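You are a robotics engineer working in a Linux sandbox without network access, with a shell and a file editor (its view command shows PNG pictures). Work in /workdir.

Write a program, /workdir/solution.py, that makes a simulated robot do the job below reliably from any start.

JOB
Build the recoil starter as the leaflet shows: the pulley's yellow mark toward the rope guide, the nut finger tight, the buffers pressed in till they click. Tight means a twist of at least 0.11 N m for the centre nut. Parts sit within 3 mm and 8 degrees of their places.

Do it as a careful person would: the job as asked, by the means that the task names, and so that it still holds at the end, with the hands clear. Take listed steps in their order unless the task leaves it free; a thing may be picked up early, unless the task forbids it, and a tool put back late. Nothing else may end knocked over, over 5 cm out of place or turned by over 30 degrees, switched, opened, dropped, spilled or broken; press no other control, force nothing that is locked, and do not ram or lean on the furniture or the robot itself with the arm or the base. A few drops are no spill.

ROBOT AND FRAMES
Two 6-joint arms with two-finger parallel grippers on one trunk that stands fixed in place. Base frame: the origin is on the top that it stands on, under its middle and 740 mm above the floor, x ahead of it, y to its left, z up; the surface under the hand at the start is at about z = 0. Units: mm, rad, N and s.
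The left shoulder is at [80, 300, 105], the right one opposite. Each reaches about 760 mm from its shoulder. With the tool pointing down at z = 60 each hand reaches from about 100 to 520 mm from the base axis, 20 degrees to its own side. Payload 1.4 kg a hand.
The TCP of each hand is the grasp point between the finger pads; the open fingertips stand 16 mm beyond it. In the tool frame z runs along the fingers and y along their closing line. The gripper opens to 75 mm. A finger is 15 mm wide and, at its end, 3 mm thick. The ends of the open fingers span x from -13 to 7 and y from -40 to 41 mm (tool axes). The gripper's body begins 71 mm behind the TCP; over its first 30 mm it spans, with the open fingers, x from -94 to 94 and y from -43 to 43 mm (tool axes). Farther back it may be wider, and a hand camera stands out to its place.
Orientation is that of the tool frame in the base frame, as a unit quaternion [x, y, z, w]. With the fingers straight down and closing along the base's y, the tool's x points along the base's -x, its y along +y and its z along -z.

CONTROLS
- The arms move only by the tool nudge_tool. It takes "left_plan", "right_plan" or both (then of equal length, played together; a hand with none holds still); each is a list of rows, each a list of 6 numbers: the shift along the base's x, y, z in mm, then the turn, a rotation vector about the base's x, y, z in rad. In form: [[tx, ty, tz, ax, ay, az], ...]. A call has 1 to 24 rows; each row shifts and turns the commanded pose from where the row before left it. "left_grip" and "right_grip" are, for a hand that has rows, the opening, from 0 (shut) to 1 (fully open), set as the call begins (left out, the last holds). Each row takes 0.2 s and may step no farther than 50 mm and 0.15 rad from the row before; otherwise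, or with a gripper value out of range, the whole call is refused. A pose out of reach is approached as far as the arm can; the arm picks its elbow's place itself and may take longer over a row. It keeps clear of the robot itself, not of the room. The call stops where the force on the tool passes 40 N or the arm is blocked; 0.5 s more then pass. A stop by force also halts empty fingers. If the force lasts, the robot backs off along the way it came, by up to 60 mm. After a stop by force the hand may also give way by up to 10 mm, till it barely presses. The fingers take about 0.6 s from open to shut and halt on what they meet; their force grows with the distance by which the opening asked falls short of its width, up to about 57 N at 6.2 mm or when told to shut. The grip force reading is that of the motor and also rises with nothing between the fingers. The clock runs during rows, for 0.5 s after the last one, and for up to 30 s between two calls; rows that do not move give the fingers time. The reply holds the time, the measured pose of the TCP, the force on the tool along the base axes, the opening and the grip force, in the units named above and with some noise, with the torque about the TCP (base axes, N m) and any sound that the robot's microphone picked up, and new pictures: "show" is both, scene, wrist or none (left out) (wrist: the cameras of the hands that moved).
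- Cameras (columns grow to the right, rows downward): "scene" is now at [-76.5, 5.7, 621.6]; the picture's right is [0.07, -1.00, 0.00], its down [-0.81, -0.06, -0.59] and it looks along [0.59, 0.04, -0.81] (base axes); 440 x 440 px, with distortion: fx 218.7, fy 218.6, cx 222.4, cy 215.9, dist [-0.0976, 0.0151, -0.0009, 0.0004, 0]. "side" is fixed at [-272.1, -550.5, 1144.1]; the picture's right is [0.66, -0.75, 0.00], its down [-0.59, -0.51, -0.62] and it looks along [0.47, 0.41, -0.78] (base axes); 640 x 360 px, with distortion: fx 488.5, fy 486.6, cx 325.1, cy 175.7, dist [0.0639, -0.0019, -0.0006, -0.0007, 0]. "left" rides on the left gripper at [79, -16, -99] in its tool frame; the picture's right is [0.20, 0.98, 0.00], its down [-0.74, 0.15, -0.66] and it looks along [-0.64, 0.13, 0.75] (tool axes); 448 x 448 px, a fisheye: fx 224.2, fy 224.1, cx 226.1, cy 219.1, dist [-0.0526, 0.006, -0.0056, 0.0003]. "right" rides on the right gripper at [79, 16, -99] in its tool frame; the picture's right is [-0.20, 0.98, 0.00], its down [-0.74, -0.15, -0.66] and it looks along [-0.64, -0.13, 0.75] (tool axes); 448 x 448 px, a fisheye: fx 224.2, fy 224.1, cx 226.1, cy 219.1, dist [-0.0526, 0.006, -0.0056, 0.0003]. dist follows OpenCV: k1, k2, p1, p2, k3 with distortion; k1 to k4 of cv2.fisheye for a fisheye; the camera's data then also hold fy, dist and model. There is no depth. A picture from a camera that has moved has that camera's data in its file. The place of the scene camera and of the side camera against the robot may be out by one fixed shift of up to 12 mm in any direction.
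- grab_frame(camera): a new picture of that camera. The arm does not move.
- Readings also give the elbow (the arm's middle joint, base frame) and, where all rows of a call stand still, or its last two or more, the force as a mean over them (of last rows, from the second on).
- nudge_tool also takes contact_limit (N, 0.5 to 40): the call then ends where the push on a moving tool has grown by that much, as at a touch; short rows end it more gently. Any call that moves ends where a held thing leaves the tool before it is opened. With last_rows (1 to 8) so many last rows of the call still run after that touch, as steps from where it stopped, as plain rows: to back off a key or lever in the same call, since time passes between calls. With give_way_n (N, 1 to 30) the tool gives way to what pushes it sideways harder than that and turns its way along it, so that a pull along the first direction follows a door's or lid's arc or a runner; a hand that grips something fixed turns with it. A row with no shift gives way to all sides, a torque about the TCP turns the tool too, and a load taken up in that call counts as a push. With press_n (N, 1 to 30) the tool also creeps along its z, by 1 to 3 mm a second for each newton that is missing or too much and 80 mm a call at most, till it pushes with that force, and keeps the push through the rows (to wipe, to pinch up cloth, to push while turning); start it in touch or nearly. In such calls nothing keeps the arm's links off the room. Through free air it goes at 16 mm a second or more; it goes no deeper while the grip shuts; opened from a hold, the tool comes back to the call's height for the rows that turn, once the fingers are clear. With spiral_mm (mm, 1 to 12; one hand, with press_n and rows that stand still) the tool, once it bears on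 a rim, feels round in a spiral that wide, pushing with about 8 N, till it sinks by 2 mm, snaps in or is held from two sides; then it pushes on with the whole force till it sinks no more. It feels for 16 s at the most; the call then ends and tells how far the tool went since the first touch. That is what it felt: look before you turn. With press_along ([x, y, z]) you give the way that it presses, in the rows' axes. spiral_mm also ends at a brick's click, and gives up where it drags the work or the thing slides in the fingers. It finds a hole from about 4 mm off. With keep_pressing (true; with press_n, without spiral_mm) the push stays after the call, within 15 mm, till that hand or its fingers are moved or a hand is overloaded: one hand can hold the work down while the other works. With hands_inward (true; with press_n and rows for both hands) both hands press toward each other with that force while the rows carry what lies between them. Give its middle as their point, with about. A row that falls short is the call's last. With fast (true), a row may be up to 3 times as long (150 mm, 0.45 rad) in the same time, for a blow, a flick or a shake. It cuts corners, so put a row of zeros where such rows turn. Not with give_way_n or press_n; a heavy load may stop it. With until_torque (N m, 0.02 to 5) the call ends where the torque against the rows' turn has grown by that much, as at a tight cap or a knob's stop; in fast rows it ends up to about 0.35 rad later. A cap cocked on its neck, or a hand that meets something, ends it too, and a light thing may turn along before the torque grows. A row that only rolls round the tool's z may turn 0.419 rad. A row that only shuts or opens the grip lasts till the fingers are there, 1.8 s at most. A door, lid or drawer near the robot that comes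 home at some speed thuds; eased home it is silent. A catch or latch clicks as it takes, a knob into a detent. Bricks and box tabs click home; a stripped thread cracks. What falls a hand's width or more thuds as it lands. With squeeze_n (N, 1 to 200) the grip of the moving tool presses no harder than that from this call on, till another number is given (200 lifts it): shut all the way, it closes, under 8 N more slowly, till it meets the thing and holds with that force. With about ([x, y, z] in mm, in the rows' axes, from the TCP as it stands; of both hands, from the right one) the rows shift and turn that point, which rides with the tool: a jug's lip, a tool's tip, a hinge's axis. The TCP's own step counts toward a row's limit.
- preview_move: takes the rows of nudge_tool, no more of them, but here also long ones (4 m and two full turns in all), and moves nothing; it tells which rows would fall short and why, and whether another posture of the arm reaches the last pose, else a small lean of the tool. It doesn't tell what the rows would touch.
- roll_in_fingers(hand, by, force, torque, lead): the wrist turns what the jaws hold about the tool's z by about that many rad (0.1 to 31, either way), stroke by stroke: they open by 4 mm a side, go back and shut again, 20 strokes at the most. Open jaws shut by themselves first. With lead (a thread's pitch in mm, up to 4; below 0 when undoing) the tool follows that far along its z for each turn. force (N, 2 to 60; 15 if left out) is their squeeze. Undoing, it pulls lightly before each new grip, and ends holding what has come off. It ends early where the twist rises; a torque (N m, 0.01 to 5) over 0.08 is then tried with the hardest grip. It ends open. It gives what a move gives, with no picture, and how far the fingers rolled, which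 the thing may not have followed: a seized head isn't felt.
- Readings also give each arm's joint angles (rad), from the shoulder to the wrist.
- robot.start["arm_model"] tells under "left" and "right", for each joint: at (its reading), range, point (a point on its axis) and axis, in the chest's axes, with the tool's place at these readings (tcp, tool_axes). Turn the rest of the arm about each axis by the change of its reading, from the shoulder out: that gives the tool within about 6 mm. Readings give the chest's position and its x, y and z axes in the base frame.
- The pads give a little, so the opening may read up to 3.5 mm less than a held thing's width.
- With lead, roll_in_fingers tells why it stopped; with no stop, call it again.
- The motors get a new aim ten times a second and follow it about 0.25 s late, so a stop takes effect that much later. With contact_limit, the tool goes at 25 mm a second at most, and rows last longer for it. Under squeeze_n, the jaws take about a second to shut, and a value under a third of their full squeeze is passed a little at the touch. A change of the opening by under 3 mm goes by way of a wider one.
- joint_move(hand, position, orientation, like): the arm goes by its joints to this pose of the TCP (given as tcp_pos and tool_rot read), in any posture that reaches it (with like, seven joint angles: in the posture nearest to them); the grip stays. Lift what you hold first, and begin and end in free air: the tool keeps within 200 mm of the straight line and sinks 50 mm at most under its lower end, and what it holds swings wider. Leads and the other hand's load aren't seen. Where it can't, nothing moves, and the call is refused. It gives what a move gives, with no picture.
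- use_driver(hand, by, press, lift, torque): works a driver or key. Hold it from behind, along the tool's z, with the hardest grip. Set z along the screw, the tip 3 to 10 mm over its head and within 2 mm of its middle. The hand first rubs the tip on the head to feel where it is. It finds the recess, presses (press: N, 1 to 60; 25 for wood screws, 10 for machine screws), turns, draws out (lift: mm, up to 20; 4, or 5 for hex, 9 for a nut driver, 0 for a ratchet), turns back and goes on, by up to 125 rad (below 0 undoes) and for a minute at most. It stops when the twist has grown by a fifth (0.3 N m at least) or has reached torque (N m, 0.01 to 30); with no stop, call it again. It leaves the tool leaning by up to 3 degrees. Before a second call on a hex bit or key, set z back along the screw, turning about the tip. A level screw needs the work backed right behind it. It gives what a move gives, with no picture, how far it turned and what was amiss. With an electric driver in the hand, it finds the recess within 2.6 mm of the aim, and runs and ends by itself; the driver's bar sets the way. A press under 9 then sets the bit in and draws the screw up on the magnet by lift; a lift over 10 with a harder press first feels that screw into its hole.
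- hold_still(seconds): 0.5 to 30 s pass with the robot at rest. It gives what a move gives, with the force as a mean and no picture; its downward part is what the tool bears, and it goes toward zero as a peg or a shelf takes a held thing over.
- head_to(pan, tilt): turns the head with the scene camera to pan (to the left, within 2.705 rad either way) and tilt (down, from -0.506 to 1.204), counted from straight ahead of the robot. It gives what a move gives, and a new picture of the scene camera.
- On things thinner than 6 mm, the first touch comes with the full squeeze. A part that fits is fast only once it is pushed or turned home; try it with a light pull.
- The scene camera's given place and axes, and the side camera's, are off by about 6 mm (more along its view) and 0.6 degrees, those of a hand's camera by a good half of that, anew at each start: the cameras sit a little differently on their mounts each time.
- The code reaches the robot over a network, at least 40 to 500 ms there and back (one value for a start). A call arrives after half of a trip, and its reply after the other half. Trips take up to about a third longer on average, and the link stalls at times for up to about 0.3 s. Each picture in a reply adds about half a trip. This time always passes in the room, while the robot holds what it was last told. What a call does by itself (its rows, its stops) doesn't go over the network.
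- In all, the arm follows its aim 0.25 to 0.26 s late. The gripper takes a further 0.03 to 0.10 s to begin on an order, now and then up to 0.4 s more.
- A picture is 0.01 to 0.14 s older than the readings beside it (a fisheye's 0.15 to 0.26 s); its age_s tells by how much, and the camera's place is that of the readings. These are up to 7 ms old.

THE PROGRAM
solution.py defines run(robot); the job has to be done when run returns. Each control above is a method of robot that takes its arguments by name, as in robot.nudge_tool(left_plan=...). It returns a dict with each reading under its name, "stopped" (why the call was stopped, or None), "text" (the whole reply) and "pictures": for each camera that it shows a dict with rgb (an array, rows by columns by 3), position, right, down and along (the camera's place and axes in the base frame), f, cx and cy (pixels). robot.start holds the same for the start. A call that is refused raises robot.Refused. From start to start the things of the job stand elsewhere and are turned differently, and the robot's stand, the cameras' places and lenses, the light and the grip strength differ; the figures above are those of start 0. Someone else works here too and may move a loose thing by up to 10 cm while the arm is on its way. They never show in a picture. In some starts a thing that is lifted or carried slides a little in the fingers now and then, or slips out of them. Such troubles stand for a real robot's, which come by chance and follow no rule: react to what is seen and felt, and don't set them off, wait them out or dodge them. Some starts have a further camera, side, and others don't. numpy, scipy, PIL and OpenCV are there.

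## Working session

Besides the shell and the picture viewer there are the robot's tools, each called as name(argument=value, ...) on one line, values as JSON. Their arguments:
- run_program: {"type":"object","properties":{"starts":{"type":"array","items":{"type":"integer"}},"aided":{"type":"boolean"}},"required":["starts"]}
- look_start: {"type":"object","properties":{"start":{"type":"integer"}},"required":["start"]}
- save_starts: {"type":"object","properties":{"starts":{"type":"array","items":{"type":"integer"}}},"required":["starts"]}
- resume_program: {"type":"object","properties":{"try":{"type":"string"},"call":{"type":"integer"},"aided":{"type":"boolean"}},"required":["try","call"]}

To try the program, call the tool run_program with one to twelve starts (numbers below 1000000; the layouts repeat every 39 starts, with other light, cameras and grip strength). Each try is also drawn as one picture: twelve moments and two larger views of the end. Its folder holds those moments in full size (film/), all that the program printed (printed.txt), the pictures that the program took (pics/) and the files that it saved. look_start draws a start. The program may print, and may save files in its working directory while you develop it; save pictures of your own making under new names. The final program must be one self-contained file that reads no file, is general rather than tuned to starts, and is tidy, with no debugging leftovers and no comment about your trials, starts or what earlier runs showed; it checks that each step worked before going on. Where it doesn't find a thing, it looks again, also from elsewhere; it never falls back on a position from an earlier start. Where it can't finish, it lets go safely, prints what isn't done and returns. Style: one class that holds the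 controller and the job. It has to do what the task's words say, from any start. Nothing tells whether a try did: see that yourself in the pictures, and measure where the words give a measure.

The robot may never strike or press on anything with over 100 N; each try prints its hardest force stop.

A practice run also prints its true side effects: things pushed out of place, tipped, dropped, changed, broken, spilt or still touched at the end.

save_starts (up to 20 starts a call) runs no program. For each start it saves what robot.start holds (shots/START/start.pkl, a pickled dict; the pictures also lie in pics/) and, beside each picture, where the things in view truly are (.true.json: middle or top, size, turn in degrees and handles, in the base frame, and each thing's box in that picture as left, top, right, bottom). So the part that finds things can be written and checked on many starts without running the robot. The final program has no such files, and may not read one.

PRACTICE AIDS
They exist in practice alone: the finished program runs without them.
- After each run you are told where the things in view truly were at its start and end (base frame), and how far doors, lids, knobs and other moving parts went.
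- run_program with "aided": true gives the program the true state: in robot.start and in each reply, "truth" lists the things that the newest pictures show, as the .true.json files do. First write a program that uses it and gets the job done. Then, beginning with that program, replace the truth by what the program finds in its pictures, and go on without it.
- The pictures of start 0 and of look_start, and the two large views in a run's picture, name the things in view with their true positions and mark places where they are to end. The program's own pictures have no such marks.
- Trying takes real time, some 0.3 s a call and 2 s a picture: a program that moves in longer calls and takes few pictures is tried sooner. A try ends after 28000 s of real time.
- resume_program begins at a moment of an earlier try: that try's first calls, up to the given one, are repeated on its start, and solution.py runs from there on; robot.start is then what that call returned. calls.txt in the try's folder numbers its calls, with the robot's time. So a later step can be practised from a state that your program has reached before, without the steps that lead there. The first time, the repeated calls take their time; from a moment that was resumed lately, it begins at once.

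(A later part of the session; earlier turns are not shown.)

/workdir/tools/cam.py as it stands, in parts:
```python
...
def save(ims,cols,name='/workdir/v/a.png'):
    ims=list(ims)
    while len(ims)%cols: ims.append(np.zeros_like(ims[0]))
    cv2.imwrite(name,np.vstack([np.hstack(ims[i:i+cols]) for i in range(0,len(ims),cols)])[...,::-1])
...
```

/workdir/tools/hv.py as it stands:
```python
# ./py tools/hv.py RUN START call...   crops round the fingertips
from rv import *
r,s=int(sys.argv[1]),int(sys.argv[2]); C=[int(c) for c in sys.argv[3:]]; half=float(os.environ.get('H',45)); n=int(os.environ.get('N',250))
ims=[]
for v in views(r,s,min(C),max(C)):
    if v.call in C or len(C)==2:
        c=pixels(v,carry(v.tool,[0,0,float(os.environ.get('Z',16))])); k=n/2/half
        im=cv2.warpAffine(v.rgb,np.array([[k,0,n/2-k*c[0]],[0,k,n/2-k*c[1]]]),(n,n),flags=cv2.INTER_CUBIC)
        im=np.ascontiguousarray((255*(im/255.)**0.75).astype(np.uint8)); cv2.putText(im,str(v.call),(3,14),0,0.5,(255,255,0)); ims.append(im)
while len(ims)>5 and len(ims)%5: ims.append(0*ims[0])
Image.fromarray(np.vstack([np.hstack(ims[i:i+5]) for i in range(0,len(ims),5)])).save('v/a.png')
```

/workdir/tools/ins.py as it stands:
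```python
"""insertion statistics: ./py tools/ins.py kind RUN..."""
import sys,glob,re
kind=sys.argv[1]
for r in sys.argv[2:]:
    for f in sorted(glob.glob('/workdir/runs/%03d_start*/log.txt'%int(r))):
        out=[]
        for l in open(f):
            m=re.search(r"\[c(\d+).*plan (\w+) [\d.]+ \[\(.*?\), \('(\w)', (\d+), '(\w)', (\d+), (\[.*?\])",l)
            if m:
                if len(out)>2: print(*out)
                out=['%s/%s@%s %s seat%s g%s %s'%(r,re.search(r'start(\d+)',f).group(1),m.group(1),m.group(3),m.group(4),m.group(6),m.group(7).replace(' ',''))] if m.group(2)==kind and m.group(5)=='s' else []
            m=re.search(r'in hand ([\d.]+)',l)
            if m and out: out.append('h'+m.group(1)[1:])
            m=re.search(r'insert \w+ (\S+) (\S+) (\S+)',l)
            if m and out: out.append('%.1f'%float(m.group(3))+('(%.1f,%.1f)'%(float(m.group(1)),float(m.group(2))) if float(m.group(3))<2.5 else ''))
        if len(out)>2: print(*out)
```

run_program(starts=[84,72,110,172,195,81,85,50,51,91,65,112], aided=true)

```text
start 84: the program ran to its end; ended at 4036 s after 2207 calls; force stops 0; side effects: none; picture: runs/046_start84/film.png
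truly, at the start (base frame, mm): spring cassette middle [397.0, 282.0, 6.0], turned 149.0 degrees; spring cover disc middle [112.0, 13.0, 19.0], turned -110.0 degrees; rope pulley middle [413.0, -79.0, 13.0], turned 4.0 degrees; pawl middle [168.0, -132.0, 4.0], turned 116.0 degrees; pawl middle [397.0, 4.0, 4.0], turned -55.0 degrees; friction bush middle [312.0, -282.0, 8.0], turned -58.0 degrees; pawl retainer middle [349.0, 47.0, 6.0], turned 98.0 degrees; rope guide middle [351.0, 182.0, 9.0], turned -137.0 degrees; air baffle middle [370.0, -291.0, 8.0], turned -85.0 degrees; centre nut middle [409.0, -184.0, 6.0], turned -156.0 degrees; corner buffer middle [170.0, -186.0, 11.0], turned 175.0 degrees; corner buffer middle [179.0, -478.0, 11.0], turned -174.0 degrees; corner buffer middle [221.0, -203.0, 18.0], turned 127.0 degrees; corner buffer middle [179.0, -70.0, 11.0], turned 137.0 degrees; starter parts board middle [225.0, -335.0, 12.0], turned -90.0 degrees; starter leaflet middle [588.0, -92.0, 133.0], turned -89.0 degrees
truly, at the end (base frame, mm): spring cover disc middle [290.0, -110.0, 34.0], turned 113.0 degrees; rope pulley middle [290.0, -110.0, 48.0], turned -92.0 degrees; pawl middle [284.0, -93.0, 58.0], turned 88.0 degrees; pawl middle [296.0, -126.0, 58.0], turned -90.0 degrees; friction bush middle [290.0, -110.0, 62.0], turned 37.0 degrees; pawl retainer middle [349.0, 47.0, 6.0], turned 98.0 degrees; rope guide middle [351.0, 182.0, 9.0], turned -137.0 degrees; air baffle middle [224.0, 138.0, 8.0], turned -125.0 degrees; centre nut middle [409.0, -184.0, 6.0], turned -156.0 degrees; corner buffer middle [170.0, -186.0, 11.0], turned 175.0 degrees; corner buffer middle [179.0, -478.0, 11.0], turned -174.0 degrees; corner buffer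 middle [221.0, -203.0, 18.0], turned 127.0 degrees; corner buffer middle [179.0, -70.0, 11.0], turned 137.0 degrees; starter parts board middle [225.0, -335.0, 12.0], turned -90.0 degrees; cylinder barrel middle [205.0, -578.0, 30.0], turned -90.0 degrees; new piston middle [200.0, -670.0, 18.0], turned -90.0 degrees
Not finished: no bush is to be found. Still to be fitted: bush, retainer, nut, guide, baffle, buffer.

start 72: the program ran to its end; ended at 2382 s after 1396 calls; force stops 0; side effects: none; picture: runs/046_start72/film.png
truly, at the start (base frame, mm): spring cassette middle [104.0, 139.0, 6.0], turned 95.0 degrees; spring cover disc middle [295.0, 235.0, 19.0], turned -88.0 degrees; rope pulley middle [368.0, 417.0, 13.0], turned 118.0 degrees; pawl middle [390.0, -18.0, 4.0], turned -47.0 degrees; pawl middle [222.0, -5.0, 4.0], turned 36.0 degrees; friction bush middle [257.0, 117.0, 5.0], turned -180.0 degrees; pawl retainer middle [183.0, 164.0, 6.0], turned 95.0 degrees; rope guide middle [405.0, 247.0, 9.0], turned 147.0 degrees; air baffle middle [437.0, -148.0, 8.0], turned -87.0 degrees; centre nut middle [194.0, -16.0, 6.0], turned 12.0 degrees; corner buffer middle [455.0, 229.0, 11.0], turned 57.0 degrees; corner buffer middle [387.0, -279.0, 11.0], turned 45.0 degrees; corner buffer middle [178.0, 106.0, 11.0], turned -65.0 degrees; corner buffer middle [217.0, -275.0, 11.0], turned 101.0 degrees; shim board middle [295.0, 235.0, 9.0], turned -88.0 degrees; base gasket middle [450.0, -410.0, 19.0], turned -90.0 degrees
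truly, at the end (base frame, mm): spring cassette middle [340.0, 87.0, 28.0], turned -91.0 degrees; spring cover disc middle [340.0, 90.0, 34.0], turned -43.0 degrees; rope pulley middle [340.0, 90.0, 48.0], turned -92.0 degrees; pawl middle [334.0, 107.0, 58.0], turned 87.0 degrees; pawl middle [345.0, 73.0, 58.0], turned -88.0 degrees; friction bush middle [340.0, 90.0, 62.0], turned -87.0 degrees; pawl retainer middle [339.0, 90.0, 73.0], turned -86.0 degrees; rope guide middle [276.0, 90.0, 43.0], turned 89.0 degrees; air baffle middle [340.0, 90.0, 60.0], turned -90.0 degrees; centre nut middle [340.0, 90.0, 85.0], turned -164.0 degrees; corner buffer middle [288.0, 142.0, 56.0], turned 39.0 degrees; corner buffer middle [392.0, 38.0, 56.0], turned 100.0 degrees; corner buffer middle [288.0, 38.0, 56.0], turned -118.0 degrees; corner buffer middle [392.0, 142.0, 56.0], turned -149.0 degrees; cylinder barrel middle [255.0, -378.0, 30.0], turned -90.0 degrees; new piston middle [250.0, -470.0, 18.0], turned -90.0 degrees

start 110: the program ran to its end; ended at 2949 s after 1558 calls; force stops 0; side effects: none; picture: runs/046_start110/film.png
truly, at the start (base frame, mm): spring cassette middle [359.0, 345.0, 6.0], turned -44.0 degrees; spring cover disc middle [178.0, 263.0, 19.0], turned -71.0 degrees; rope pulley middle [177.0, 157.0, 13.0], turned 4.0 degrees; pawl middle [141.0, -163.0, 4.0], turned 38.0 degrees; pawl middle [149.0, 48.0, 4.0], turned -92.0 degrees; friction bush middle [478.0, -154.0, 20.0], turned -78.0 degrees; pawl retainer middle [482.0, 404.0, 6.0], turned -98.0 degrees; rope guide middle [196.0, 411.0, 9.0], turned 10.0 degrees; air baffle middle [498.0, -196.0, 8.0], turned 49.0 degrees; centre nut middle [245.0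, 41.0, 7.0], turned 91.0 degrees; corner buffer middle [179.0, -211.0, 11.0], turned 68.0 degrees; corner buffer middle [472.0, -51.0, 11.0], turned 35.0 degrees; corner buffer middle [121.0, -79.0, 11.0], turned -129.0 degrees; corner buffer middle [480.0, 152.0, 11.0], turned -79.0 degrees; base gasket middle [450.0, -360.0, 19.0], turned -90.0 degrees; gasket board middle [450.0, -405.0, 9.0], turned -90.0 degrees
truly, at the end (base frame, mm): spring cassette middle [340.0, 137.0, 28.0], turned -91.0 degrees; spring cover disc middle [340.0, 140.0, 34.0], turned 78.0 degrees; rope pulley middle [340.0, 140.0, 48.0], turned -90.0 degrees; pawl middle [334.0, 156.0, 58.0], turned 92.0 degrees; pawl middle [346.0, 123.0, 58.0], turned -88.0 degrees; pawl retainer middle [340.0, 140.0, 73.0], turned 7.0 degrees; rope guide middle [276.0, 140.0, 43.0], turned 90.0 degrees; air baffle middle [339.0, 140.0, 60.0], turned 90.0 degrees; centre nut middle [340.0, 140.0, 85.0], turned 121.0 degrees; corner buffer middle [392.0, 88.0, 56.0], turned 94.0 degrees; corner buffer middle [288.0, 192.0, 56.0], turned -54.0 degrees; corner buffer middle [392.0, 192.0, 56.0], turned -59.0 degrees; corner buffer middle [288.0, 88.0, 56.0], turned 64.0 degrees; new piston middle [250.0, -420.0, 18.0], turned -90.0 degrees; piston pin middle [245.0, -492.0, 16.0], turned -90.0 degrees; cylinder barrel middle [255.0, -328.0, 30.0], turned -90.0 degrees

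start 172: the program ran to its end; ended at 2079 s after 1307 calls; force stops 1, the hardest at 40 N; side effects: none; picture: runs/046_start172/film.png
truly, at the start (base frame, mm): spring cassette middle [252.0, -187.0, 6.0], turned -128.0 degrees; spring cover disc middle [177.0, -16.0, 19.0], turned -48.0 degrees; rope pulley middle [184.0, 169.0, 13.0], turned 75.0 degrees; pawl middle [330.0, -246.0, 4.0], turned -153.0 degrees; pawl middle [606.0, -379.0, 4.0], turned -94.0 degrees; friction bush middle [557.0, -273.0, 5.0], turned -104.0 degrees; pawl retainer middle [99.0, -92.0, 6.0], turned 176.0 degrees; rope guide middle [249.0, 58.0, 9.0], turned 38.0 degrees; air baffle middle [642.0, -218.0, 8.0], turned -46.0 degrees; centre nut middle [443.0, -399.0, 6.0], turned 72.0 degrees; corner buffer middle [345.0, -401.0, 11.0], turned -112.0 degrees; corner buffer middle [467.0, 39.0, 11.0], turned -152.0 degrees; corner buffer middle [530.0, -97.0, 11.0], turned 133.0 degrees; corner buffer middle [584.0, -338.0, 11.0], turned 95.0 degrees; starter parts board middle [467.0, -290.0, 12.0], turned -45.0 degrees; cylinder barrel middle [624.0, -476.0, 30.0], turned -45.0 degrees
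truly, at the end (base frame, mm): spring cassette middle [356.0, -87.0, 28.0], turned -43.0 degrees; spring cover disc middle [353.0, -85.0, 34.0], turned -43.0 degrees; rope pulley middle [354.0, -85.0, 48.0], turned -46.0 degrees; pawl middle [338.0, -77.0, 58.0], turned 135.0 degrees; pawl middle [369.0, -93.0, 58.0], turned -44.0 degrees; friction bush middle [353.0, -85.0, 62.0], turned -153.0 degrees; pawl retainer middle [354.0, -85.0, 73.0], turned -82.0 degrees; rope guide middle [308.0, -130.0, 43.0], turned 134.0 degrees; air baffle middle [353.0, -85.0, 60.0], turned -45.0 degrees; centre nut middle [354.0, -85.0, 85.0], turned 90.0 degrees; corner buffer middle [280.0, -85.0, 56.0], turned 2.0 degrees; corner buffer middle [354.0, -11.0, 56.0], turned 170.0 degrees; corner buffer middle [354.0, -158.0, 56.0], turned 142.0 degrees; corner buffer middle [427.0, -85.0, 56.0], turned 178.0 degrees; starter parts board middle [467.0, -290.0, 12.0], turned -45.0 degrees; shim board middle [176.0, -16.0, 9.0], turned -48.0 degrees

start 195: the program ran to its end; ended at 2085 s after 1295 calls; force stops 0; side effects: none; picture: runs/046_start195/film.png
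truly, at the start (base frame, mm): spring cassette middle [176.0, 130.0, 6.0], turned -106.0 degrees; spring cover disc middle [292.0, 203.0, 19.0], turned -60.0 degrees; rope pulley middle [407.0, 304.0, 13.0], turned 180.0 degrees; pawl middle [208.0, 5.0, 4.0], turned -99.0 degrees; pawl middle [173.0, -7.0, 4.0], turned 96.0 degrees; friction bush middle [490.0, 20.0, 5.0], turned 124.0 degrees; pawl retainer middle [290.0, 344.0, 6.0], turned 61.0 degrees; rope guide middle [432.0, 173.0, 9.0], turned -143.0 degrees; air baffle middle [439.0, -154.0, 8.0], turned -81.0 degrees; centre nut middle [380.0, -323.0, 6.0], turned -130.0 degrees; corner buffer middle [443.0, 36.0, 11.0], turned 110.0 degrees; corner buffer middle [359.0, -116.0, 9.0], turned -29.0 degrees; corner buffer middle [508.0, 82.0, 11.0], turned 66.0 degrees; corner buffer middle [433.0, -21.0, 11.0], turned 104.0 degrees; shim board middle [292.0, 203.0, 9.0], turned -60.0 degrees; starter parts board middle [249.0, -227.0, 12.0], turned -95.0 degrees
truly, at the end (base frame, mm): spring cassette middle [340.0, 37.0, 28.0], turned -90.0 degrees; spring cover disc middle [340.0, 40.0, 34.0], turned 121.0 degrees; rope pulley middle [340.0, 40.0, 48.0], turned -89.0 degrees; pawl middle [347.0, 24.0, 58.0], turned -87.0 degrees; pawl middle [334.0, 57.0, 58.0], turned 92.0 degrees; friction bush middle [340.0, 40.0, 62.0], turned 110.0 degrees; pawl retainer middle [340.0, 40.0, 73.0], turned 6.0 degrees; rope guide middle [276.0, 40.0, 43.0], turned 92.0 degrees; air baffle middle [340.0, 40.0, 60.0], turned -90.0 degrees; centre nut middle [340.0, 40.0, 85.0], turned -71.0 degrees; corner buffer middle [392.0, 92.0, 56.0], turned 117.0 degrees; corner buffer middle [288.0, 92.0, 56.0], turned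 42.0 degrees; corner buffer middle [288.0, -12.0, 56.0], turned 171.0 degrees; corner buffer middle [392.0, -12.0, 56.0], turned 149.0 degrees; cylinder barrel middle [255.0, -428.0, 30.0], turned -90.0 degrees; new piston middle [250.0, -520.0, 18.0], turned -90.0 degrees

start 81: the program ran to its end; ended at 2409 s after 1265 calls; force stops 0; side effects: none; picture: runs/046_start81/film.png
truly, at the start (base frame, mm): spring cassette middle [291.0, 648.0, 6.0], turned -3.0 degrees; spring cover disc middle [324.0, 516.0, 19.0], turned -70.0 degrees; rope pulley middle [445.0, 533.0, 13.0], turned 115.0 degrees; pawl middle [119.0, 85.0, 4.0], turned -24.0 degrees; pawl middle [136.0, 254.0, 4.0], turned 148.0 degrees; friction bush middle [254.0, 1.0, 9.0], turned -177.0 degrees; pawl retainer middle [91.0, 487.0, 6.0], turned 74.0 degrees; rope guide middle [225.0, 577.0, 9.0], turned 7.0 degrees; air baffle middle [507.0, 14.0, 8.0], turned -101.0 degrees; centre nut middle [344.0, -29.0, 6.0], turned -90.0 degrees; corner buffer middle [283.0, 438.0, 11.0], turned -52.0 degrees; corner buffer middle [197.0, 383.0, 11.0], turned -166.0 degrees; corner buffer middle [446.0, 245.0, 11.0], turned -140.0 degrees; corner buffer middle [180.0, 208.0, 11.0], turned -99.0 degrees; copper head gasket middle [450.0, -250.0, 19.0], turned -90.0 degrees; cylinder head middle [345.0, -215.0, 11.0], turned -90.0 degrees
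truly, at the end (base frame, mm): spring cassette middle [340.0, 337.0, 28.0], turned -90.0 degrees; spring cover disc middle [340.0, 340.0, 34.0], turned -173.0 degrees; rope pulley middle [340.0, 340.0, 48.0], turned -89.0 degrees; pawl middle [346.0, 323.0, 58.0], turned -88.0 degrees; pawl middle [333.0, 356.0, 58.0], turned 92.0 degrees; friction bush middle [340.0, 340.0, 62.0], turned -160.0 degrees; pawl retainer middle [340.0, 340.0, 73.0], turned 103.0 degrees; rope guide middle [276.0, 340.0, 43.0], turned 90.0 degrees; air baffle middle [340.0, 340.0, 60.0], turned 0.0 degrees; centre nut middle [340.0, 340.0, 85.0], turned -62.0 degrees; corner buffer middle [288.0, 288.0, 56.0], turned 107.0 degrees; corner buffer middle [392.0, 392.0, 56.0], turned -141.0 degrees; corner buffer middle [288.0, 392.0, 56.0], turned 69.0 degrees; corner buffer middle [392.0, 288.0, 56.0], turned 164.0 degrees; piston pin middle [245.0, -292.0, 16.0], turned -90.0 degrees; pin rest middle [245.0, -292.0, 6.0], turned -90.0 degrees

start 85: the program ran to its end; ended at 1746 s after 991 calls; force stops 0; side effects: none; picture: runs/046_start85/film.png
truly, at the start (base frame, mm): spring cassette middle [225.0, 172.0, 6.0], turned -132.0 degrees; spring cover disc middle [315.0, -7.0, 19.0], turned -76.0 degrees; rope pulley middle [340.0, 155.0, 13.0], turned 34.0 degrees; pawl middle [154.0, -194.0, 4.0], turned 69.0 degrees; pawl middle [119.0, -462.0, 4.0], turned 54.0 degrees; friction bush middle [135.0, -317.0, 5.0], turned -140.0 degrees; pawl retainer middle [444.0, 28.0, 6.0], turned 36.0 degrees; rope guide middle [377.0, -352.0, 9.0], turned 40.0 degrees; air baffle middle [465.0, -476.0, 8.0], turned 72.0 degrees; centre nut middle [343.0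, -432.0, 6.0], turned -171.0 degrees; corner buffer middle [476.0, -103.0, 11.0], turned -4.0 degrees; corner buffer middle [381.0, -259.0, 11.0], turned 156.0 degrees; corner buffer middle [168.0, -59.0, 11.0], turned 29.0 degrees; corner buffer middle [479.0, -177.0, 11.0], turned 8.0 degrees; starter parts board middle [229.0, -383.0, 12.0], turned -83.0 degrees; starter leaflet middle [633.0, -119.0, 133.0], turned -87.0 degrees
truly, at the end (base frame, mm): spring cassette middle [340.0, -164.0, 28.0], turned -90.0 degrees; spring cover disc middle [340.0, -160.0, 34.0], turned 90.0 degrees; rope pulley middle [340.0, -160.0, 48.0], turned -102.0 degrees; pawl middle [291.0, -144.0, 31.0], turned -18.0 degrees; pawl middle [342.0, -178.0, 58.0], turned -100.0 degrees; friction bush middle [135.0, -317.0, 5.0], turned -140.0 degrees; pawl retainer middle [444.0, 28.0, 6.0], turned 36.0 degrees; rope guide middle [377.0, -352.0, 9.0], turned 40.0 degrees; air baffle middle [465.0, -476.0, 8.0], turned 72.0 degrees; centre nut middle [343.0, -432.0, 6.0], turned -171.0 degrees; corner buffer middle [476.0, -103.0, 11.0], turned -4.0 degrees; corner buffer middle [381.0, -259.0, 11.0], turned 156.0 degrees; corner buffer middle [168.0, -59.0, 11.0], turned 29.0 degrees; corner buffer middle [479.0, -177.0, 11.0], turned 8.0 degrees; starter parts board middle [229.0, -383.0, 12.0], turned -83.0 degrees; cylinder barrel middle [255.0, -628.0, 30.0], turned -90.0 degrees
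Not finished: something is in the hand's way. Still to be fitted: pawl, bush, retainer, nut, guide, baffle, buffer.

start 50: the program ran to its end; ended at 2371 s after 1207 calls; force stops 0; side effects: none; picture: runs/046_start50/film.png
truly, at the start (base frame, mm): spring cassette middle [473.0, 167.0, 6.0], turned -113.0 degrees; spring cover disc middle [187.0, 249.0, 19.0], turned -103.0 degrees; rope pulley middle [368.0, 411.0, 13.0], turned 67.0 degrees; pawl middle [466.0, 230.0, 4.0], turned 13.0 degrees; pawl middle [161.0, -22.0, 4.0], turned 54.0 degrees; friction bush middle [497.0, -37.0, 5.0], turned 142.0 degrees; pawl retainer middle [304.0, 564.0, 6.0], turned -77.0 degrees; rope guide middle [442.0, 296.0, 9.0], turned -141.0 degrees; air baffle middle [451.0, -77.0, 13.0], turned -84.0 degrees; centre nut middle [194.0, 17.0, 6.0], turned -113.0 degrees; corner buffer middle [449.0, 67.0, 11.0], turned 109.0 degrees; corner buffer middle [76.0, -137.0, 11.0], turned 165.0 degrees; corner buffer middle [389.0, -189.0, 11.0], turned 144.0 degrees; corner buffer middle [203.0, 66.0, 11.0], turned -149.0 degrees; base gasket middle [450.0, -360.0, 19.0], turned -90.0 degrees; gasket board middle [450.0, -405.0, 9.0], turned -90.0 degrees
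truly, at the end (base frame, mm): spring cassette middle [339.0, 136.0, 28.0], turned -90.0 degrees; spring cover disc middle [340.0, 140.0, 34.0], turned -43.0 degrees; rope pulley middle [340.0, 140.0, 48.0], turned -92.0 degrees; pawl middle [334.0, 157.0, 58.0], turned 87.0 degrees; pawl middle [345.0, 123.0, 58.0], turned -91.0 degrees; pawl retainer middle [339.0, 140.0, 73.0], turned 32.0 degrees; rope guide middle [276.0, 140.0, 43.0], turned 91.0 degrees; air baffle middle [340.0, 140.0, 60.0], turned -1.0 degrees; centre nut middle [340.0, 140.0, 85.0], turned -134.0 degrees; corner buffer middle [288.0, 88.0, 56.0], turned -100.0 degrees; corner buffer middle [392.0, 192.0, 56.0], turned -141.0 degrees; corner buffer middle [392.0, 88.0, 56.0], turned -128.0 degrees; corner buffer middle [288.0, 192.0, 56.0], turned 45.0 degrees; new piston middle [250.0, -420.0, 18.0], turned -90.0 degrees; piston pin middle [245.0, -492.0, 16.0], turned -90.0 degrees; cylinder barrel middle [255.0, -328.0, 30.0], turned -90.0 degrees

start 51: the program ran to its end; ended at 2496 s after 1226 calls; force stops 0; side effects: none; picture: runs/046_start51/film.png
truly, at the start (base frame, mm): spring cassette middle [100.0, 33.0, 6.0], turned -164.0 degrees; spring cover disc middle [218.0, 237.0, 19.0], turned -91.0 degrees; rope pulley middle [292.0, 397.0, 13.0], turned 65.0 degrees; pawl middle [351.0, 152.0, 4.0], turned 23.0 degrees; pawl middle [-9.0, -196.0, 4.0], turned -14.0 degrees; friction bush middle [416.0, -34.0, 5.0], turned 146.0 degrees; pawl retainer middle [424.0, 28.0, 6.0], turned -154.0 degrees; rope guide middle [256.0, 302.0, 9.0], turned 102.0 degrees; air baffle middle [372.0, -224.0, 8.0], turned -89.0 degrees; centre nut middle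 [125.0, 6.0, 7.0], turned -155.0 degrees; corner buffer middle [235.0, 162.0, 11.0], turned 62.0 degrees; corner buffer middle [437.0, 121.0, 11.0], turned -133.0 degrees; corner buffer middle [129.0, -50.0, 11.0], turned -152.0 degrees; corner buffer middle [344.0, -70.0, 11.0], turned -97.0 degrees; base gasket middle [400.0, -460.0, 19.0], turned -90.0 degrees; shim board middle [218.0, 237.0, 9.0], turned -91.0 degrees
truly, at the end (base frame, mm): spring cassette middle [290.0, 37.0, 28.0], turned -91.0 degrees; spring cover disc middle [290.0, 40.0, 34.0], turned -48.0 degrees; rope pulley middle [290.0, 40.0, 48.0], turned -93.0 degrees; pawl middle [284.0, 57.0, 58.0], turned 85.0 degrees; pawl retainer middle [290.0, 40.0, 73.0], turned -171.0 degrees; rope guide middle [226.0, 40.0, 43.0], turned -89.0 degrees; air baffle middle [290.0, 39.0, 60.0], turned -90.0 degrees; centre nut middle [290.0, 40.0, 85.0], turned 45.0 degrees; corner buffer middle [342.0, 92.0, 56.0], turned 72.0 degrees; corner buffer middle [238.0, 92.0, 56.0], turned -157.0 degrees; corner buffer middle [342.0, -12.0, 56.0], turned 126.0 degrees; corner buffer middle [238.0, -12.0, 56.0], turned 123.0 degrees; cylinder barrel middle [205.0, -428.0, 30.0], turned -90.0 degrees; new piston middle [200.0, -520.0, 18.0], turned -90.0 degrees; cylinder head middle [295.0, -515.0, 11.0], turned -90.0 degrees; piston pin middle [195.0, -592.0, 16.0], turned -90.0 degrees

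start 91: the program ran to its end; ended at 2177 s after 1157 calls; force stops 0; side effects: none; picture: runs/046_start91/film.png
truly, at the start (base frame, mm): spring cassette middle [349.0, 369.0, 6.0], turned 100.0 degrees; spring cover disc middle [202.0, 220.0, 19.0], turned -83.0 degrees; rope pulley middle [454.0, 312.0, 13.0], turned 61.0 degrees; pawl middle [380.0, 125.0, 4.0], turned -146.0 degrees; pawl middle [336.0, -368.0, 4.0], turned 45.0 degrees; friction bush middle [440.0, -186.0, 8.0], turned 101.0 degrees; pawl retainer middle [332.0, 221.0, 6.0], turned -75.0 degrees; rope guide middle [458.0, 226.0, 9.0], turned 86.0 degrees; air baffle middle [390.0, -148.0, 8.0], turned -67.0 degrees; centre nut middle [144.0, -204.0, 6.0], turned 112.0 degrees; corner buffer middle [79.0, 98.0, 11.0], turned 180.0 degrees; corner buffer middle [168.0, 80.0, 9.0], turned -42.0 degrees; corner buffer middle [129.0, -93.0, 11.0], turned 139.0 degrees; corner buffer middle [432.0, 7.0, 11.0], turned -155.0 degrees; base gasket middle [400.0, -460.0, 19.0], turned -90.0 degrees; starter parts board middle [225.0, -185.0, 12.0], turned -90.0 degrees
truly, at the end (base frame, mm): spring cassette middle [290.0, 37.0, 28.0], turned -91.0 degrees; spring cover disc middle [290.0, 40.0, 34.0], turned -50.0 degrees; rope pulley middle [290.0, 40.0, 48.0], turned -92.0 degrees; pawl middle [285.0, 57.0, 58.0], turned 90.0 degrees; pawl middle [295.0, 23.0, 58.0], turned -88.0 degrees; friction bush middle [290.0, 40.0, 62.0], turned -115.0 degrees; pawl retainer middle [290.0, 40.0, 73.0], turned -81.0 degrees; rope guide middle [226.0, 40.0, 43.0], turned -89.0 degrees; air baffle middle [289.0, 40.0, 60.0], turned 0.0 degrees; centre nut middle [290.0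, 40.0, 85.0], turned 134.0 degrees; corner buffer middle [238.0, -12.0, 56.0], turned 40.0 degrees; corner buffer middle [342.0, -12.0, 57.0], turned -10.0 degrees; corner buffer middle [342.0, 92.0, 56.0], turned 171.0 degrees; corner buffer middle [238.0, 92.0, 56.0], turned -2.0 degrees; cylinder barrel middle [205.0, -428.0, 30.0], turned -90.0 degrees; new piston middle [200.0, -520.0, 18.0], turned -90.0 degrees

start 65: the program ran to its end; ended at 2090 s after 1276 calls; force stops 0; side effects: none; picture: runs/046_start65/film.png
truly, at the start (base frame, mm): spring cassette middle [125.0, 69.0, 6.0], turned 176.0 degrees; spring cover disc middle [317.0, 100.0, 19.0], turned -102.0 degrees; rope pulley middle [392.0, 225.0, 13.0], turned -157.0 degrees; pawl middle [459.0, -110.0, 4.0], turned -96.0 degrees; pawl middle [152.0, -281.0, 4.0], turned -68.0 degrees; friction bush middle [163.0, -366.0, 5.0], turned -64.0 degrees; pawl retainer middle [472.0, -51.0, 6.0], turned -144.0 degrees; rope guide middle [484.0, 181.0, 9.0], turned 98.0 degrees; air baffle middle [433.0, -236.0, 8.0], turned -21.0 degrees; centre nut middle [357.0, -404.0, 6.0], turned 84.0 degrees; corner buffer middle [486.0, 25.0, 11.0], turned 54.0 degrees; corner buffer middle [318.0, -427.0, 11.0], turned -50.0 degrees; corner buffer middle [245.0, -60.0, 9.0], turned -88.0 degrees; corner buffer middle [368.0, -436.0, 11.0], turned 91.0 degrees; starter parts board middle [275.0, -285.0, 12.0], turned -90.0 degrees; shim board middle [317.0, 100.0, 9.0], turned -102.0 degrees
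truly, at the end (base frame, mm): spring cassette middle [340.0, -64.0, 28.0], turned -91.0 degrees; spring cover disc middle [340.0, -60.0, 34.0], turned -132.0 degrees; rope pulley middle [340.0, -60.0, 48.0], turned -89.0 degrees; pawl middle [346.0, -76.0, 58.0], turned -90.0 degrees; friction bush middle [340.0, -60.0, 62.0], turned -22.0 degrees; pawl retainer middle [340.0, -60.0, 73.0], turned 69.0 degrees; rope guide middle [276.0, -60.0, 43.0], turned -90.0 degrees; air baffle middle [340.0, -59.0, 60.0], turned 0.0 degrees; centre nut middle [340.0, -60.0, 85.0], turned 152.0 degrees; corner buffer middle [392.0, -8.0, 56.0], turned 47.0 degrees; corner buffer middle [288.0, -8.0, 56.0], turned 93.0 degrees; corner buffer middle [392.0, -112.0, 56.0], turned -86.0 degrees; corner buffer middle [288.0, -112.0, 56.0], turned -108.0 degrees; cylinder barrel middle [255.0, -528.0, 30.0], turned -90.0 degrees; starter parts board middle [275.0, -285.0, 12.0], turned -90.0 degrees; new piston middle [250.0, -620.0, 18.0], turned -90.0 degrees

start 112: the program ran to its end; ended at 2779 s after 1905 calls; force stops 0; side effects: none; picture: runs/046_start112/film.png
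truly, at the start (base frame, mm): spring cassette middle [176.0, 207.0, 6.0], turned 113.0 degrees; spring cover disc middle [119.0, 7.0, 19.0], turned -114.0 degrees; rope pulley middle [330.0, 116.0, 13.0], turned 97.0 degrees; pawl middle [406.0, -49.0, 4.0], turned -8.0 degrees; pawl middle [96.0, -65.0, 4.0], turned -100.0 degrees; friction bush middle [282.0, -439.0, 5.0], turned -176.0 degrees; pawl retainer middle [407.0, -12.0, 6.0], turned 41.0 degrees; rope guide middle [432.0, -118.0, 9.0], turned -37.0 degrees; air baffle middle [404.0, -320.0, 8.0], turned -79.0 degrees; centre nut middle [201.0, -100.0, 6.0], turned -75.0 degrees; corner buffer middle [186.0, -224.0, 11.0], turned -153.0 degrees; corner buffer middle [204.0, 7.0, 11.0], turned -5.0 degrees; corner buffer middle [401.0, -190.0, 11.0], turned -108.0 degrees; corner buffer middle [129.0, -298.0, 11.0], turned 88.0 degrees; starter parts board middle [225.0, -335.0, 12.0], turned -90.0 degrees; starter leaflet middle [597.0, -136.0, 133.0], turned -90.0 degrees
truly, at the end (base frame, mm): spring cassette middle [291.0, -113.0, 29.0], turned -85.0 degrees; spring cover disc middle [290.0, -109.0, 35.0], turned 125.0 degrees; rope pulley middle [290.0, -110.0, 50.0], turned -103.0 degrees; pawl middle [292.0, -128.0, 61.0], turned -104.0 degrees; pawl middle [288.0, -93.0, 60.0], turned 82.0 degrees; friction bush middle [282.0, -439.0, 5.0], turned -176.0 degrees; pawl retainer middle [407.0, -12.0, 6.0], turned 41.0 degrees; rope guide middle [432.0, -118.0, 9.0], turned -37.0 degrees; air baffle middle [404.0, -320.0, 8.0], turned -79.0 degrees; centre nut middle [201.0, -100.0, 6.0], turned -75.0 degrees; corner buffer middle [186.0, -224.0, 11.0], turned -153.0 degrees; corner buffer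 middle [204.0, 7.0, 11.0], turned -5.0 degrees; corner buffer middle [401.0, -190.0, 11.0], turned -108.0 degrees; corner buffer middle [129.0, -298.0, 11.0], turned 88.0 degrees; starter parts board middle [225.0, -335.0, 12.0], turned -90.0 degrees; cylinder barrel middle [205.0, -578.0, 30.0], turned -90.0 degrees
Not finished: the pawl does not come to sit right. Still to be fitted: pawl, bush, retainer, nut, guide, baffle, buffer.
```

```bash
cd /workdir; ./sm 46 | sed 's/ END.*//' | cut -c1-640; grep -c "heard: snap" runs/046_start*/calls.txt | cut -c15- | tr '\n' ' '; for s in 91; do grep -a "pressed\|insert buffer" runs/046_start$s/log.txt | cut -c1-100; done; grep -a -i "stopped\|force" runs/046_start172/calls.txt | head -3 | cut -c1-200
```

```text
50: cas@147:s dis@203:s pul@252:s paw@311:lsls baf@590:b bus@637:s ret@704:s nut@751:sW gui@869:s... baf@938:s buf@987:sssss
51: cas@146:s dis@203:s pul@256:s paw@309:lsXbls.....s bus@579:s ret@646:s nut@727:sW gui@880:s. baf@955:s buf@1005:s.sss<1164 buffer has slipped>s
65: cas@151:s dis@210:s pul@267:s paw@324:Xblsls bus@533:s ret@598:s<609 retainer has slipped>s<638 retainer has slipped>s nut@738:sW gui@880:s<895 guide has slipped>s. baf@985:s buf@1034:sss..sss
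72: cas@145:s dis@201:s pul@247:s paw@302:l<315 missed pawl>lslsls bus@650:s............<802 bush does not go into its pl>s ret@908:s nut@954:sW gui@1102:s baf@1154:s buf@1203:ssss.
81: cas@109:s dis@164:s pul@218:s paw@279:Xbllsls bus@581:bbs ret@714:s.. nut@774:sW gui@929:s baf@974:s buf@1024:ss.....bss
84: cas@148:s dis@207:s pul@261:s paw@317:lslsss bus@557:s baf@761:b<1073 no bush is to be found>b<1452 no bush is to be found>b<1838 no bush is to be found>b<2203 no bush is to be found>
85: cas@151:s dis@204:s pul@268:s paw@319:lsls............<556 pawl does not go into its pl>XXb<608 hand's way>XXb<651 hand's way>XXb<685 hand's way>XXb<724 hand's way>XXb<766 hand's way>XXb<799 hand's way>XXb<839 hand's way>XXb<880 hand's way>XXb<913 hand's way>XXb<949 hand's way>XXb<986 hand's way>
91: cas@151:s dis@208:s pul@259:s paw@317:lssls bus@549:s ret@620:s nut@681:s...W gui@830:s baf@879:s buf@933:sssbs
110: cas@147:s dis@205:s pul@274:s paw@333:lsls.s bus@557:s........<663 hand's way>s....... ret@826:s nut@875:sW gui@998:s<1009 guide has slipped>bs.. baf@1139:s buf@1190:ss<1255 missed buffer>bsss..s
112: cas@151:s dis@206:s pul@272:s paw@324:XXls............<507 pawl does not go into its pl>s............<672 pawl does not go into its pl>lsssssssssss..sslsss..sssss..ss..ss...
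172: cas@144:s. dis@206:s pul@260:s paw@319:lsXXXXXbXl pul@440:s paw@465:ls pul@543:s bus@586:s ret@655:s nut@704:sW gui@851:s.. baf@925:bs buf@1006:ss<1065 buffer has slipped>ssXbs
195: cas@144:s dis@201:s pul@251:s paw@301:l<313 missed pawl>lsls... bus@573:s ret@644:s nut@694:sW gui@842:s..... baf@934:s buf@984:ss.....s......ss
110/calls.txt:0 112/calls.txt:0 172/calls.txt:0 195/calls.txt:0 50/calls.txt:0 51/calls.txt:0 65/calls.txt:0 72/calls.txt:0 81/calls.txt:0 84/calls.txt:0 85/calls.txt:0 91/calls.txt:0 [c954 p122 t1715] insert buffer 0.00 0.00 1.89
[c954 p122 t1715] pressed 1.89 1 [0.4, -1.0, 8.5]
[c1008 p128 t1836] insert buffer 0.00 0.00 -2.75
[c1008 p128 t1836] pressed -2.75 1 [1.0, -0.3, 3.6]
[c1057 p134 t1949] insert buffer 0.00 0.00 -1.86
[c1057 p134 t1949] pressed -1.86 1 [-0.1, 0.0, 5.9]
[c1141 p143 t2142] insert buffer 0.00 0.00 0.56
[c1143 p143 t2144] pressed -0.47 1 [-2.2, -3.5, 7.4]
```

```bash
cd /workdir && ./py tools/ins.py pawl 45 46 | cut -c1-190 | awk 'length>62' | head -14;  ./py tools/ins.py bush 45 46 | cut -c1-190 | awk 'length>62' | tail -4; W=150 ./lg 46 85 440 | grep -v "lower\|insert" | head -36
```

```text
45/105@472 l seat1 g30 [41,-44,-38] h.49 7.8 7.7 h.52 8.1 0.3(-0.7,-1.1)
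45/25@428 l seat1 g29 [40,-38,-36] h.58 7.4 7.1 h.61 7.1 -0.6(-0.7,-1.1)
46/112@383 l seat2 g29 [52,-11,-9] h.40 9.3 8.4 h.55 9.2 9.5 h.56 9.1 9.1 h.55 9.2 9.5 h.57 9.3 9.4 h.60 9.3 9.0 h.59 9.2
46/112@547 l seat2 g29 [52,-11,-8] h.48 9.4 9.4 h.58 9.5 9.6 h.58 9.2 9.1 h.53 9.4 9.7 h.57 7.8 9.6 h.58 9.0 9.1 h.56 9.4
46/112@1157 r seat1 g17 [0,0,59] h.42 9.9 9.9 h.45 1.9(-0.7,1.1)
46/112@1434 r seat1 g17 [0,0,60] h.43 9.0 8.7 h.40 0.7(-0.7,1.1)
46/112@1659 r seat1 g17 [0,0,48] h.48 9.1 9.2 h.49 1.1(-0.7,1.1)
46/112@1756 r seat1 g17 [0,0,49] h.44 10.3 10.0 h.46 2.0(-0.7,1.1)
46/112@1849 r seat1 g17 [0,0,49] h.39 10.4 10.5 h.36 10.0 2.3(-0.7,-1.1)
46/195@482 l seat1 g31 [50,-41,-29] h.54 8.3 8.1 h.41 8.1 -0.2(-0.7,-1.1)
46/51@457 l seat1 g29 [42,-36,-34] h.39 7.1 7.1 h.42 7.4 6.4 h.39 7.7 0.5(-1.3,0.0)
46/85@437 r seat1 g21 [-25,-34,50] h.03 10.7 7.5 h.02 9.8 10.0 h.02 10.0 9.9 h.02 6.6 7.0 h.05 10.0 6.8 h.04 6.7 6.4 h.03 6.8
45/71@1479 r seat1 g0 [7,23,-107] h.52 7.8 h.51 8.5 7.6 h.50 8.3 3.8 h.48 7.5 3.6 h.45 4.0 3.8 h.51
46/110@557 r seat1 g0 [7,23,-107] h.44 6.9 h.41 2.9 3.1 h.35 3.5 3.9 h.36 2.6 3.3 h.37 3.3 2.7 h.34
46/110@689 r seat1 g5 [24,28,47] h.49 10.2 h.42 10.1 10.1 h.40 10.3 10.3 h.41 10.4 10.5 h.44 -0.1(0.7,-1.1)
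46/72@650 r seat1 g1 [3,12,-105] h.54 3.9 h.50 4.2 4.3 h.54 4.6 4.7 h.53 4.4 4.2 h.51 4.2 4.4 h.49 8.7 8.6 h.41 9.2 5.2
[c442] pulley 0.27 [-0.06 0.07 35. 0. 0. 3.96] sd 36.28 [([340,-160,47],-86,0)]
[c442] hover 0.36 74 [ 1.92 -0.35 1.89 0.01 -0.01 -0.16]
[c447] gripped 23.90 31.70 [-0.47 0.34 -1.68 6.57 -2.86 -5.1 ]
[c453] pulley 0.60 [-0.26 0.23 35. 0. 0. 3.96] sd 0.39 [([340,-160,47],-86,0)]
[c453] in hand 0.03 58 [ 0.04 0.01 0.02 -0.02 -0.06 0.07] gap 22.80
[c470] pulley 0.57 [-0.71 0.29 35. 0. 0. 5. ] sd 0.42 [([340,-160,48],-85,0)]
[c470] in hand 0.02 59 [-0.15 0.01 -0.06 -0.02 0.02 0.08] gap 22.80
[c483] pulley 0.60 [-0.37 -0.25 35. 0. 0. 5.61] sd 0.38 [([340,-160,48],-85,0)]
[c483] in hand 0.02 61 [-0.08 -0. -0.03 0.01 0.04 -0.01] gap 23.20
[c500] pulley 0.60 [-0.37 -0.25 35. 0. 0. 5.48] sd 0.42 [([340,-160,48],-84,0)]
[c500] in hand 0.02 61 [-0.13 0.02 -0.04 -0.02 0.03 0.09] gap 23.20
[c518] pulley 0.58 [-0.48 -0.23 35. 0. 0. 6.44] sd 0.39 [([340,-160,48],-84,0)]
[c518] in hand 0.05 61 [-0.22 0. -0.09 -0.01 0.01 0.05] gap 23.20
[c534] pulley 0.57 [-0.35 -0.21 35. 0. 0. 6.49] sd 0.41 [([340,-160,48],-84,0)]
[c534] in hand 0.04 60 [-0.14 0.01 -0.05 0.01 0.08 0.04] gap 23.20
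[c550] pulley 0.58 [-0.3 0.61 35. 0. 0. 5.76] sd 0.44 [([340,-160,48],-84,0)]
[c550] in hand 0.03 58 [-0.12 0.01 -0.05 -0.02 -0.01 0.11] gap 22.80
[c556] TROUBLE the pawl does not go into its place
[c563] pulley 0.56 [-0.03 -0.52 35. 0. 0. 6.4 ] sd 0.42 [([340,-160,48],-84,0)]
[c568] pulley 0.63 [-0.31 0.02 35. 0. 0. 5.91] sd 0.43 [([340,-160,48],-84,0)]
[c568] CK cpu 128
[c572] pulley 0.62 [-0.31 -0.21 35. 0. 0. 6.17] sd 0.37 [([340,-160,48],-84,0)]
[c576] pulley 0.63 [ 0. 0.29 35. 0. 0. 5.81] sd 0.53 [([340,-160,48],-84,0)]
[c581] pulley 0.63 [ 0.22 -0.23 35. 0. 0. 6. ] sd 0.53 [([340,-160,48],-84,0)]
[c581] astray pawl 0.41 [ 348.55 -169.27 68.14] 75.16
[c585] pulley 0.61 [ 0.07 -0.4 35. 0. 0. 6.06] sd 0.39 [([340,-160,48],-84,0)]
[c589] pulley 0.60 [-0.28 -0.28 35. 0. 0. 6.08] sd 0.38 [([340,-160,48],-84,0)]
[c593] pulley 0.60 [-0.3 0.05 35. 0. 0. 5.82] sd 0.47 [([340,-160,48],-84,0)]
[c593] astray pawl 0.27 [ 294. -138.41 31.25] 59.12
[c593] located pawl 0.40 [ 293.66 -140.09 31.18] tilt 179.66 [([290,-144,31],-18,180),([348,-176,58],-84,0)]
[c593] misfit pawl [ -44.75 2.89 -27.62 -138.99 -113.93 0.29]
[c593] plan pawl inf []
[c593] plan pawl inf []
[c596] plan pawl 19.90 [('r',0,'b',33,[11,-34,-71],17.2),('r',165,'b',33,[34,12,18],17.2),('l',165,'b',32,[-10,-35,73],17.2),('l',104,'b',32,[17,-32,-
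[c600] pulley 0.63 [-0.73 0.34 35. 0. 0. 5.45] sd 0.87 [([340,-160,48],-84,0)]
[c600] hover 0.00 0 [0. 0. 0. 0. 0. 0.]
```

```bash
cd /workdir && W=170 ./lg 46 85 425 | grep -v "lower\|insert\|pulley" | head -6; N=300 H=40 ./py tools/hv.py 46 85 442 453 470 550 600; cp v/a.png v/b.png; ./py tools/at.py 46 85 425 436 397 -240 22; python3 -c "
from PIL import Image
a=Image.open('/workdir/v/b.png');b=Image.open('/workdir/v/a.png');c=Image.new('RGB',(max(a.width,b.width),a.height+b.height));c.paste(a,(0,0));c.paste(b,(0,a.height));c.save('/workdir/v/a.png')"
```

```text
[c434] located pawl 0.70 [281.93 -76.64 19.76] tilt 84.81 [([280,-78,22],-137,90),([347,-177,58],-86,0)]
[c434] misfit pawl [ -64.91 57.8 -37.07 32.96 -101.26 -110.97]
[c437] plan pawl 9.70 [('r',0,'b',21,[-36,-34,-113],36.5),('r',1,'s',21,[-25,-34,50],36.5)]
[c442] hover 0.36 74 [ 1.92 -0.35 1.89 0.01 -0.01 -0.16]
[c447] gripped 23.90 31.70 [-0.47 0.34 -1.68 6.57 -2.86 -5.1 ]
[c453] in hand 0.03 58 [ 0.04 0.01 0.02 -0.02 -0.06 0.07] gap 22.80
```

View /workdir/v/b.png

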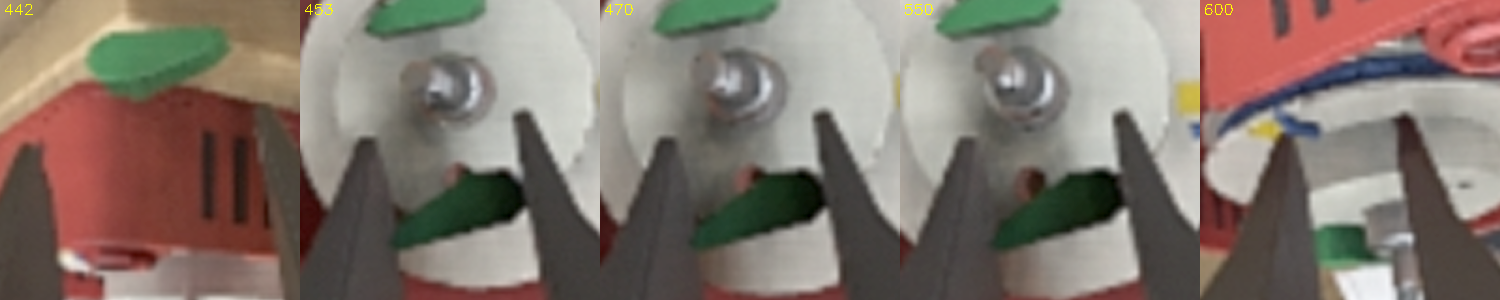

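```bash
cd /workdir && W=150 ./lg 46 112 165 | grep -v "pulley 0\.[0-9]* \[ *-*[0-9]\.\|hover\|gripped\|CK\|plan\|lower [1-9]" | head -30; W=130 ./lg 46 72 650 | grep -v "pulley" | head -18;  W=130 ./lg 46 84 575 | grep -v "pulley\|lower" | head -8; grep -a "cand bush" runs/046_start84/log.txt | awk -F'[c ]' '$2>585 && $2<615' | cut -c1-90; ./py tools/at.py 46 84 585 600 290 -110 62
```

```text
[c165] in hand 0.39 172 [-0.83 -0.13 -0.2 0.03 -0.18 -0.42] gap 50.40
[c175] lower 0.89 [-0.54 -1.15 2.56 -0.13 0.14 0.14] [0.6,-0.2,1.3] None
[c176] lower -3.44 [-1. -1.6 2.18 -0.23 0.34 -0.02] [0.1,-0.2,3.6] None
[c177] lower -6.82 [-1.31 -1.78 1.92 -0.5 0.1 0.06] [0.6,-0.2,4.1] None
[c177] insert cassette 0.00 0.00 1.92
[c193] located cassette 0.46 [ 274.62 -114.38 29.57] tilt 3.76 [([290,-114,29],-87,4)]
[c193] misfit cassette [-0.04 -0.91 1.47 -3.57 -1.2 4.79]
[c198] no travel right [106.61 113.18 66. ] the arm would meet the robot
[c202] located disc 0.74 [102.18 4.53 18.88] tilt 0.33 [([119,7,19],-114,0)]
[c202] misfit disc [-172.33 115.01 -15.37 -0.08 0.31 1.83]
[c227] in hand 0.68 131 [-0.32 -0.33 -0.84 -0.06 -0.56 0.01] gap 50.50
[c242] lower -2.42 [-0.37 -0.44 2.75 -0.22 -0.38 -0.01] [-0.5,0.2,3.4] None
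[c243] lower -6.25 [-1.02 0.45 2.28 -0.03 -0.5 -0.01] [0.2,-1.7,6.4] None
[c243] insert disc 0.00 0.00 2.28
[c255] located disc 0.84 [ 274.07 -109.25 35.18] tilt 4.14 [([290,-110,35],123,4)]
[c255] misfit disc [-0.42 1.17 0.93 -3.95 -1.23 -2.93]
[c268] located pulley 0.57 [314.07 116.04 10.59] tilt 0.14 [([330,116,13],97,0)]
[c268] misfit pulley [ 39.54 226.5 -36.06 -0.14 -0.15 -173.54]
[c287] in hand 0.58 239 [-0.67 -0.08 2.31 0.15 0.37 -0.27] gap 52.00
[c301] lower -0.23 [-0.18 -0.03 2.68 0.36 0.29 0.16] [-0.5,1.1,1.3] None
[c302] lower -3.32 [-0.17 0.16 2.48 0.36 0.29 0.16] [-0.5,1,4.1] None
[c303] lower -6.52 [ 0.16 -0.1 1.76 0.26 0.08 0.17] [0.6,0.4,4.8] None
[c303] insert pulley 0.00 0.00 1.76
[c315] located pulley 0.65 [ 274.98 -110.93 47.96] tilt 2.05 [([290,-110,50],-90,2)]
[c315] misfit pulley [ 0.55 -0.86 1.31 -2.01 -0.43 -0.52]
[c324] located pawl 0.71 [ 81.12 -65.25 4.55] tilt 89.41 [([406,-49,4],-8,90),([96,-65,4],-100,90)]
[c324] misfit pawl [-195.44 21.46 -53.24 65.68 -75.66 -79.7 ]
[c326] push pawl right [ 24.87 -60.05 0. ] [ 15.35 12.98 -50.69]
[c343] located pawl 0.68 [ 96.54 -114.18 4.54] tilt 90.11 [([406,-49,4],-8,90),([111,-113,4],-125,90)]
[c343] misfit pawl [-182.46 8.75 -53.47 -78.97 -48.14 39. ]
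[c650] plan bush 4.20 [('r',0,'b',1,[3,-12,103],31.4),('r',1,'s',1,[3,12,-105],31.4)]
[c655] hover 0.41 91 [-0. 0.3 -0.01 -0.01 0.01 -0. ]
[c659] gripped 18.90 33.60 [ 0.58 0.46 -0.3 -0.27 -0.09 -0.32]
[c666] in hand 0.54 120 [ 0.6 -0.12 -0.14 0.43 -1.93 0.26] gap 18.90
[c671] lower 28.09 [-0.74 0.15 24.69 -0.59 0.44 -0.05] [-1.7,-0.9,-1.3] None
[c672] lower 18.69 [ 0.28 -0.77 16.21 -0.46 0.24 -0.19] [0.6,0.6,-0.6] None
[c673] lower 10.21 [ 0.78 -0.35 8.91 -0.52 0.14 -0.2 ] [0.7,0.3,-1.1] None
[c674] lower 2.91 [ 0.33 0.26 4.28 -0.16 0.07 -0.14] [1,0.3,1.9] None
[c675] lower -1.72 [-0.09 0.62 4.05 0.01 0.1 -0.05] [1.5,1.2,4.6] None
[c676] lower -4.95 [-0.05 0.6 3.94 0.47 -0.01 -0.16] [1.4,0.6,3.2] None
[c676] insert bush 0.00 0.00 3.94
[c679] in hand 0.50 116 [ 0.03 0.04 -0.23 0.12 -1.74 0.09] gap 18.90
[c686] lower -0.04 [-0.38 0.07 4.44 0.1 -0.2 -0.29] [2.1,1.4,2.6] None
[c687] lower -1.56 [-0.35 0.16 4.31 0.32 -0.04 -0.35] [2.4,0.4,4.5] None
[c688] lower -4.69 [-0.77 0.64 4.17 0.75 0.25 -0.4 ] [3,0.7,5.3] None
[c688] insert bush 0.00 0.00 4.17
[c693] lower 1.39 [-0.45 -0.31 4.59 0.65 0.31 -0.22] [0.2,-0.5,3.9] None
[c694] lower -1.41 [-0.72 -0.07 4.48 0.74 0.25 -0.24] [1.2,1,4.8] None
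[c582] insert bush 0.00 0.00 -2.34
[c585] CK cpu 215
[c594] astray bush 0.15 [ 252.2 -115.28 63.09] 110.40
[c606] astray bush
[c618] astray bush 0.44 [350.93 181.03 9.74] 87.60
[c630] astray bush
[c630] hint bush [ 244.24 -109.67 22.5 ] 5
[c642] hint bush [ 410.17 -117.33 0. ] 3
[c594 p85 t1088]    cand bush [ 244.24 -109.67   22.5 ] 0.19
[c606 p88 t1106]    cand bush [351.1  175.27   0.  ] 0.36
[c606 p88 t1106]    cand bush [ 244.24 -109.67   22.5 ] 0.28
```

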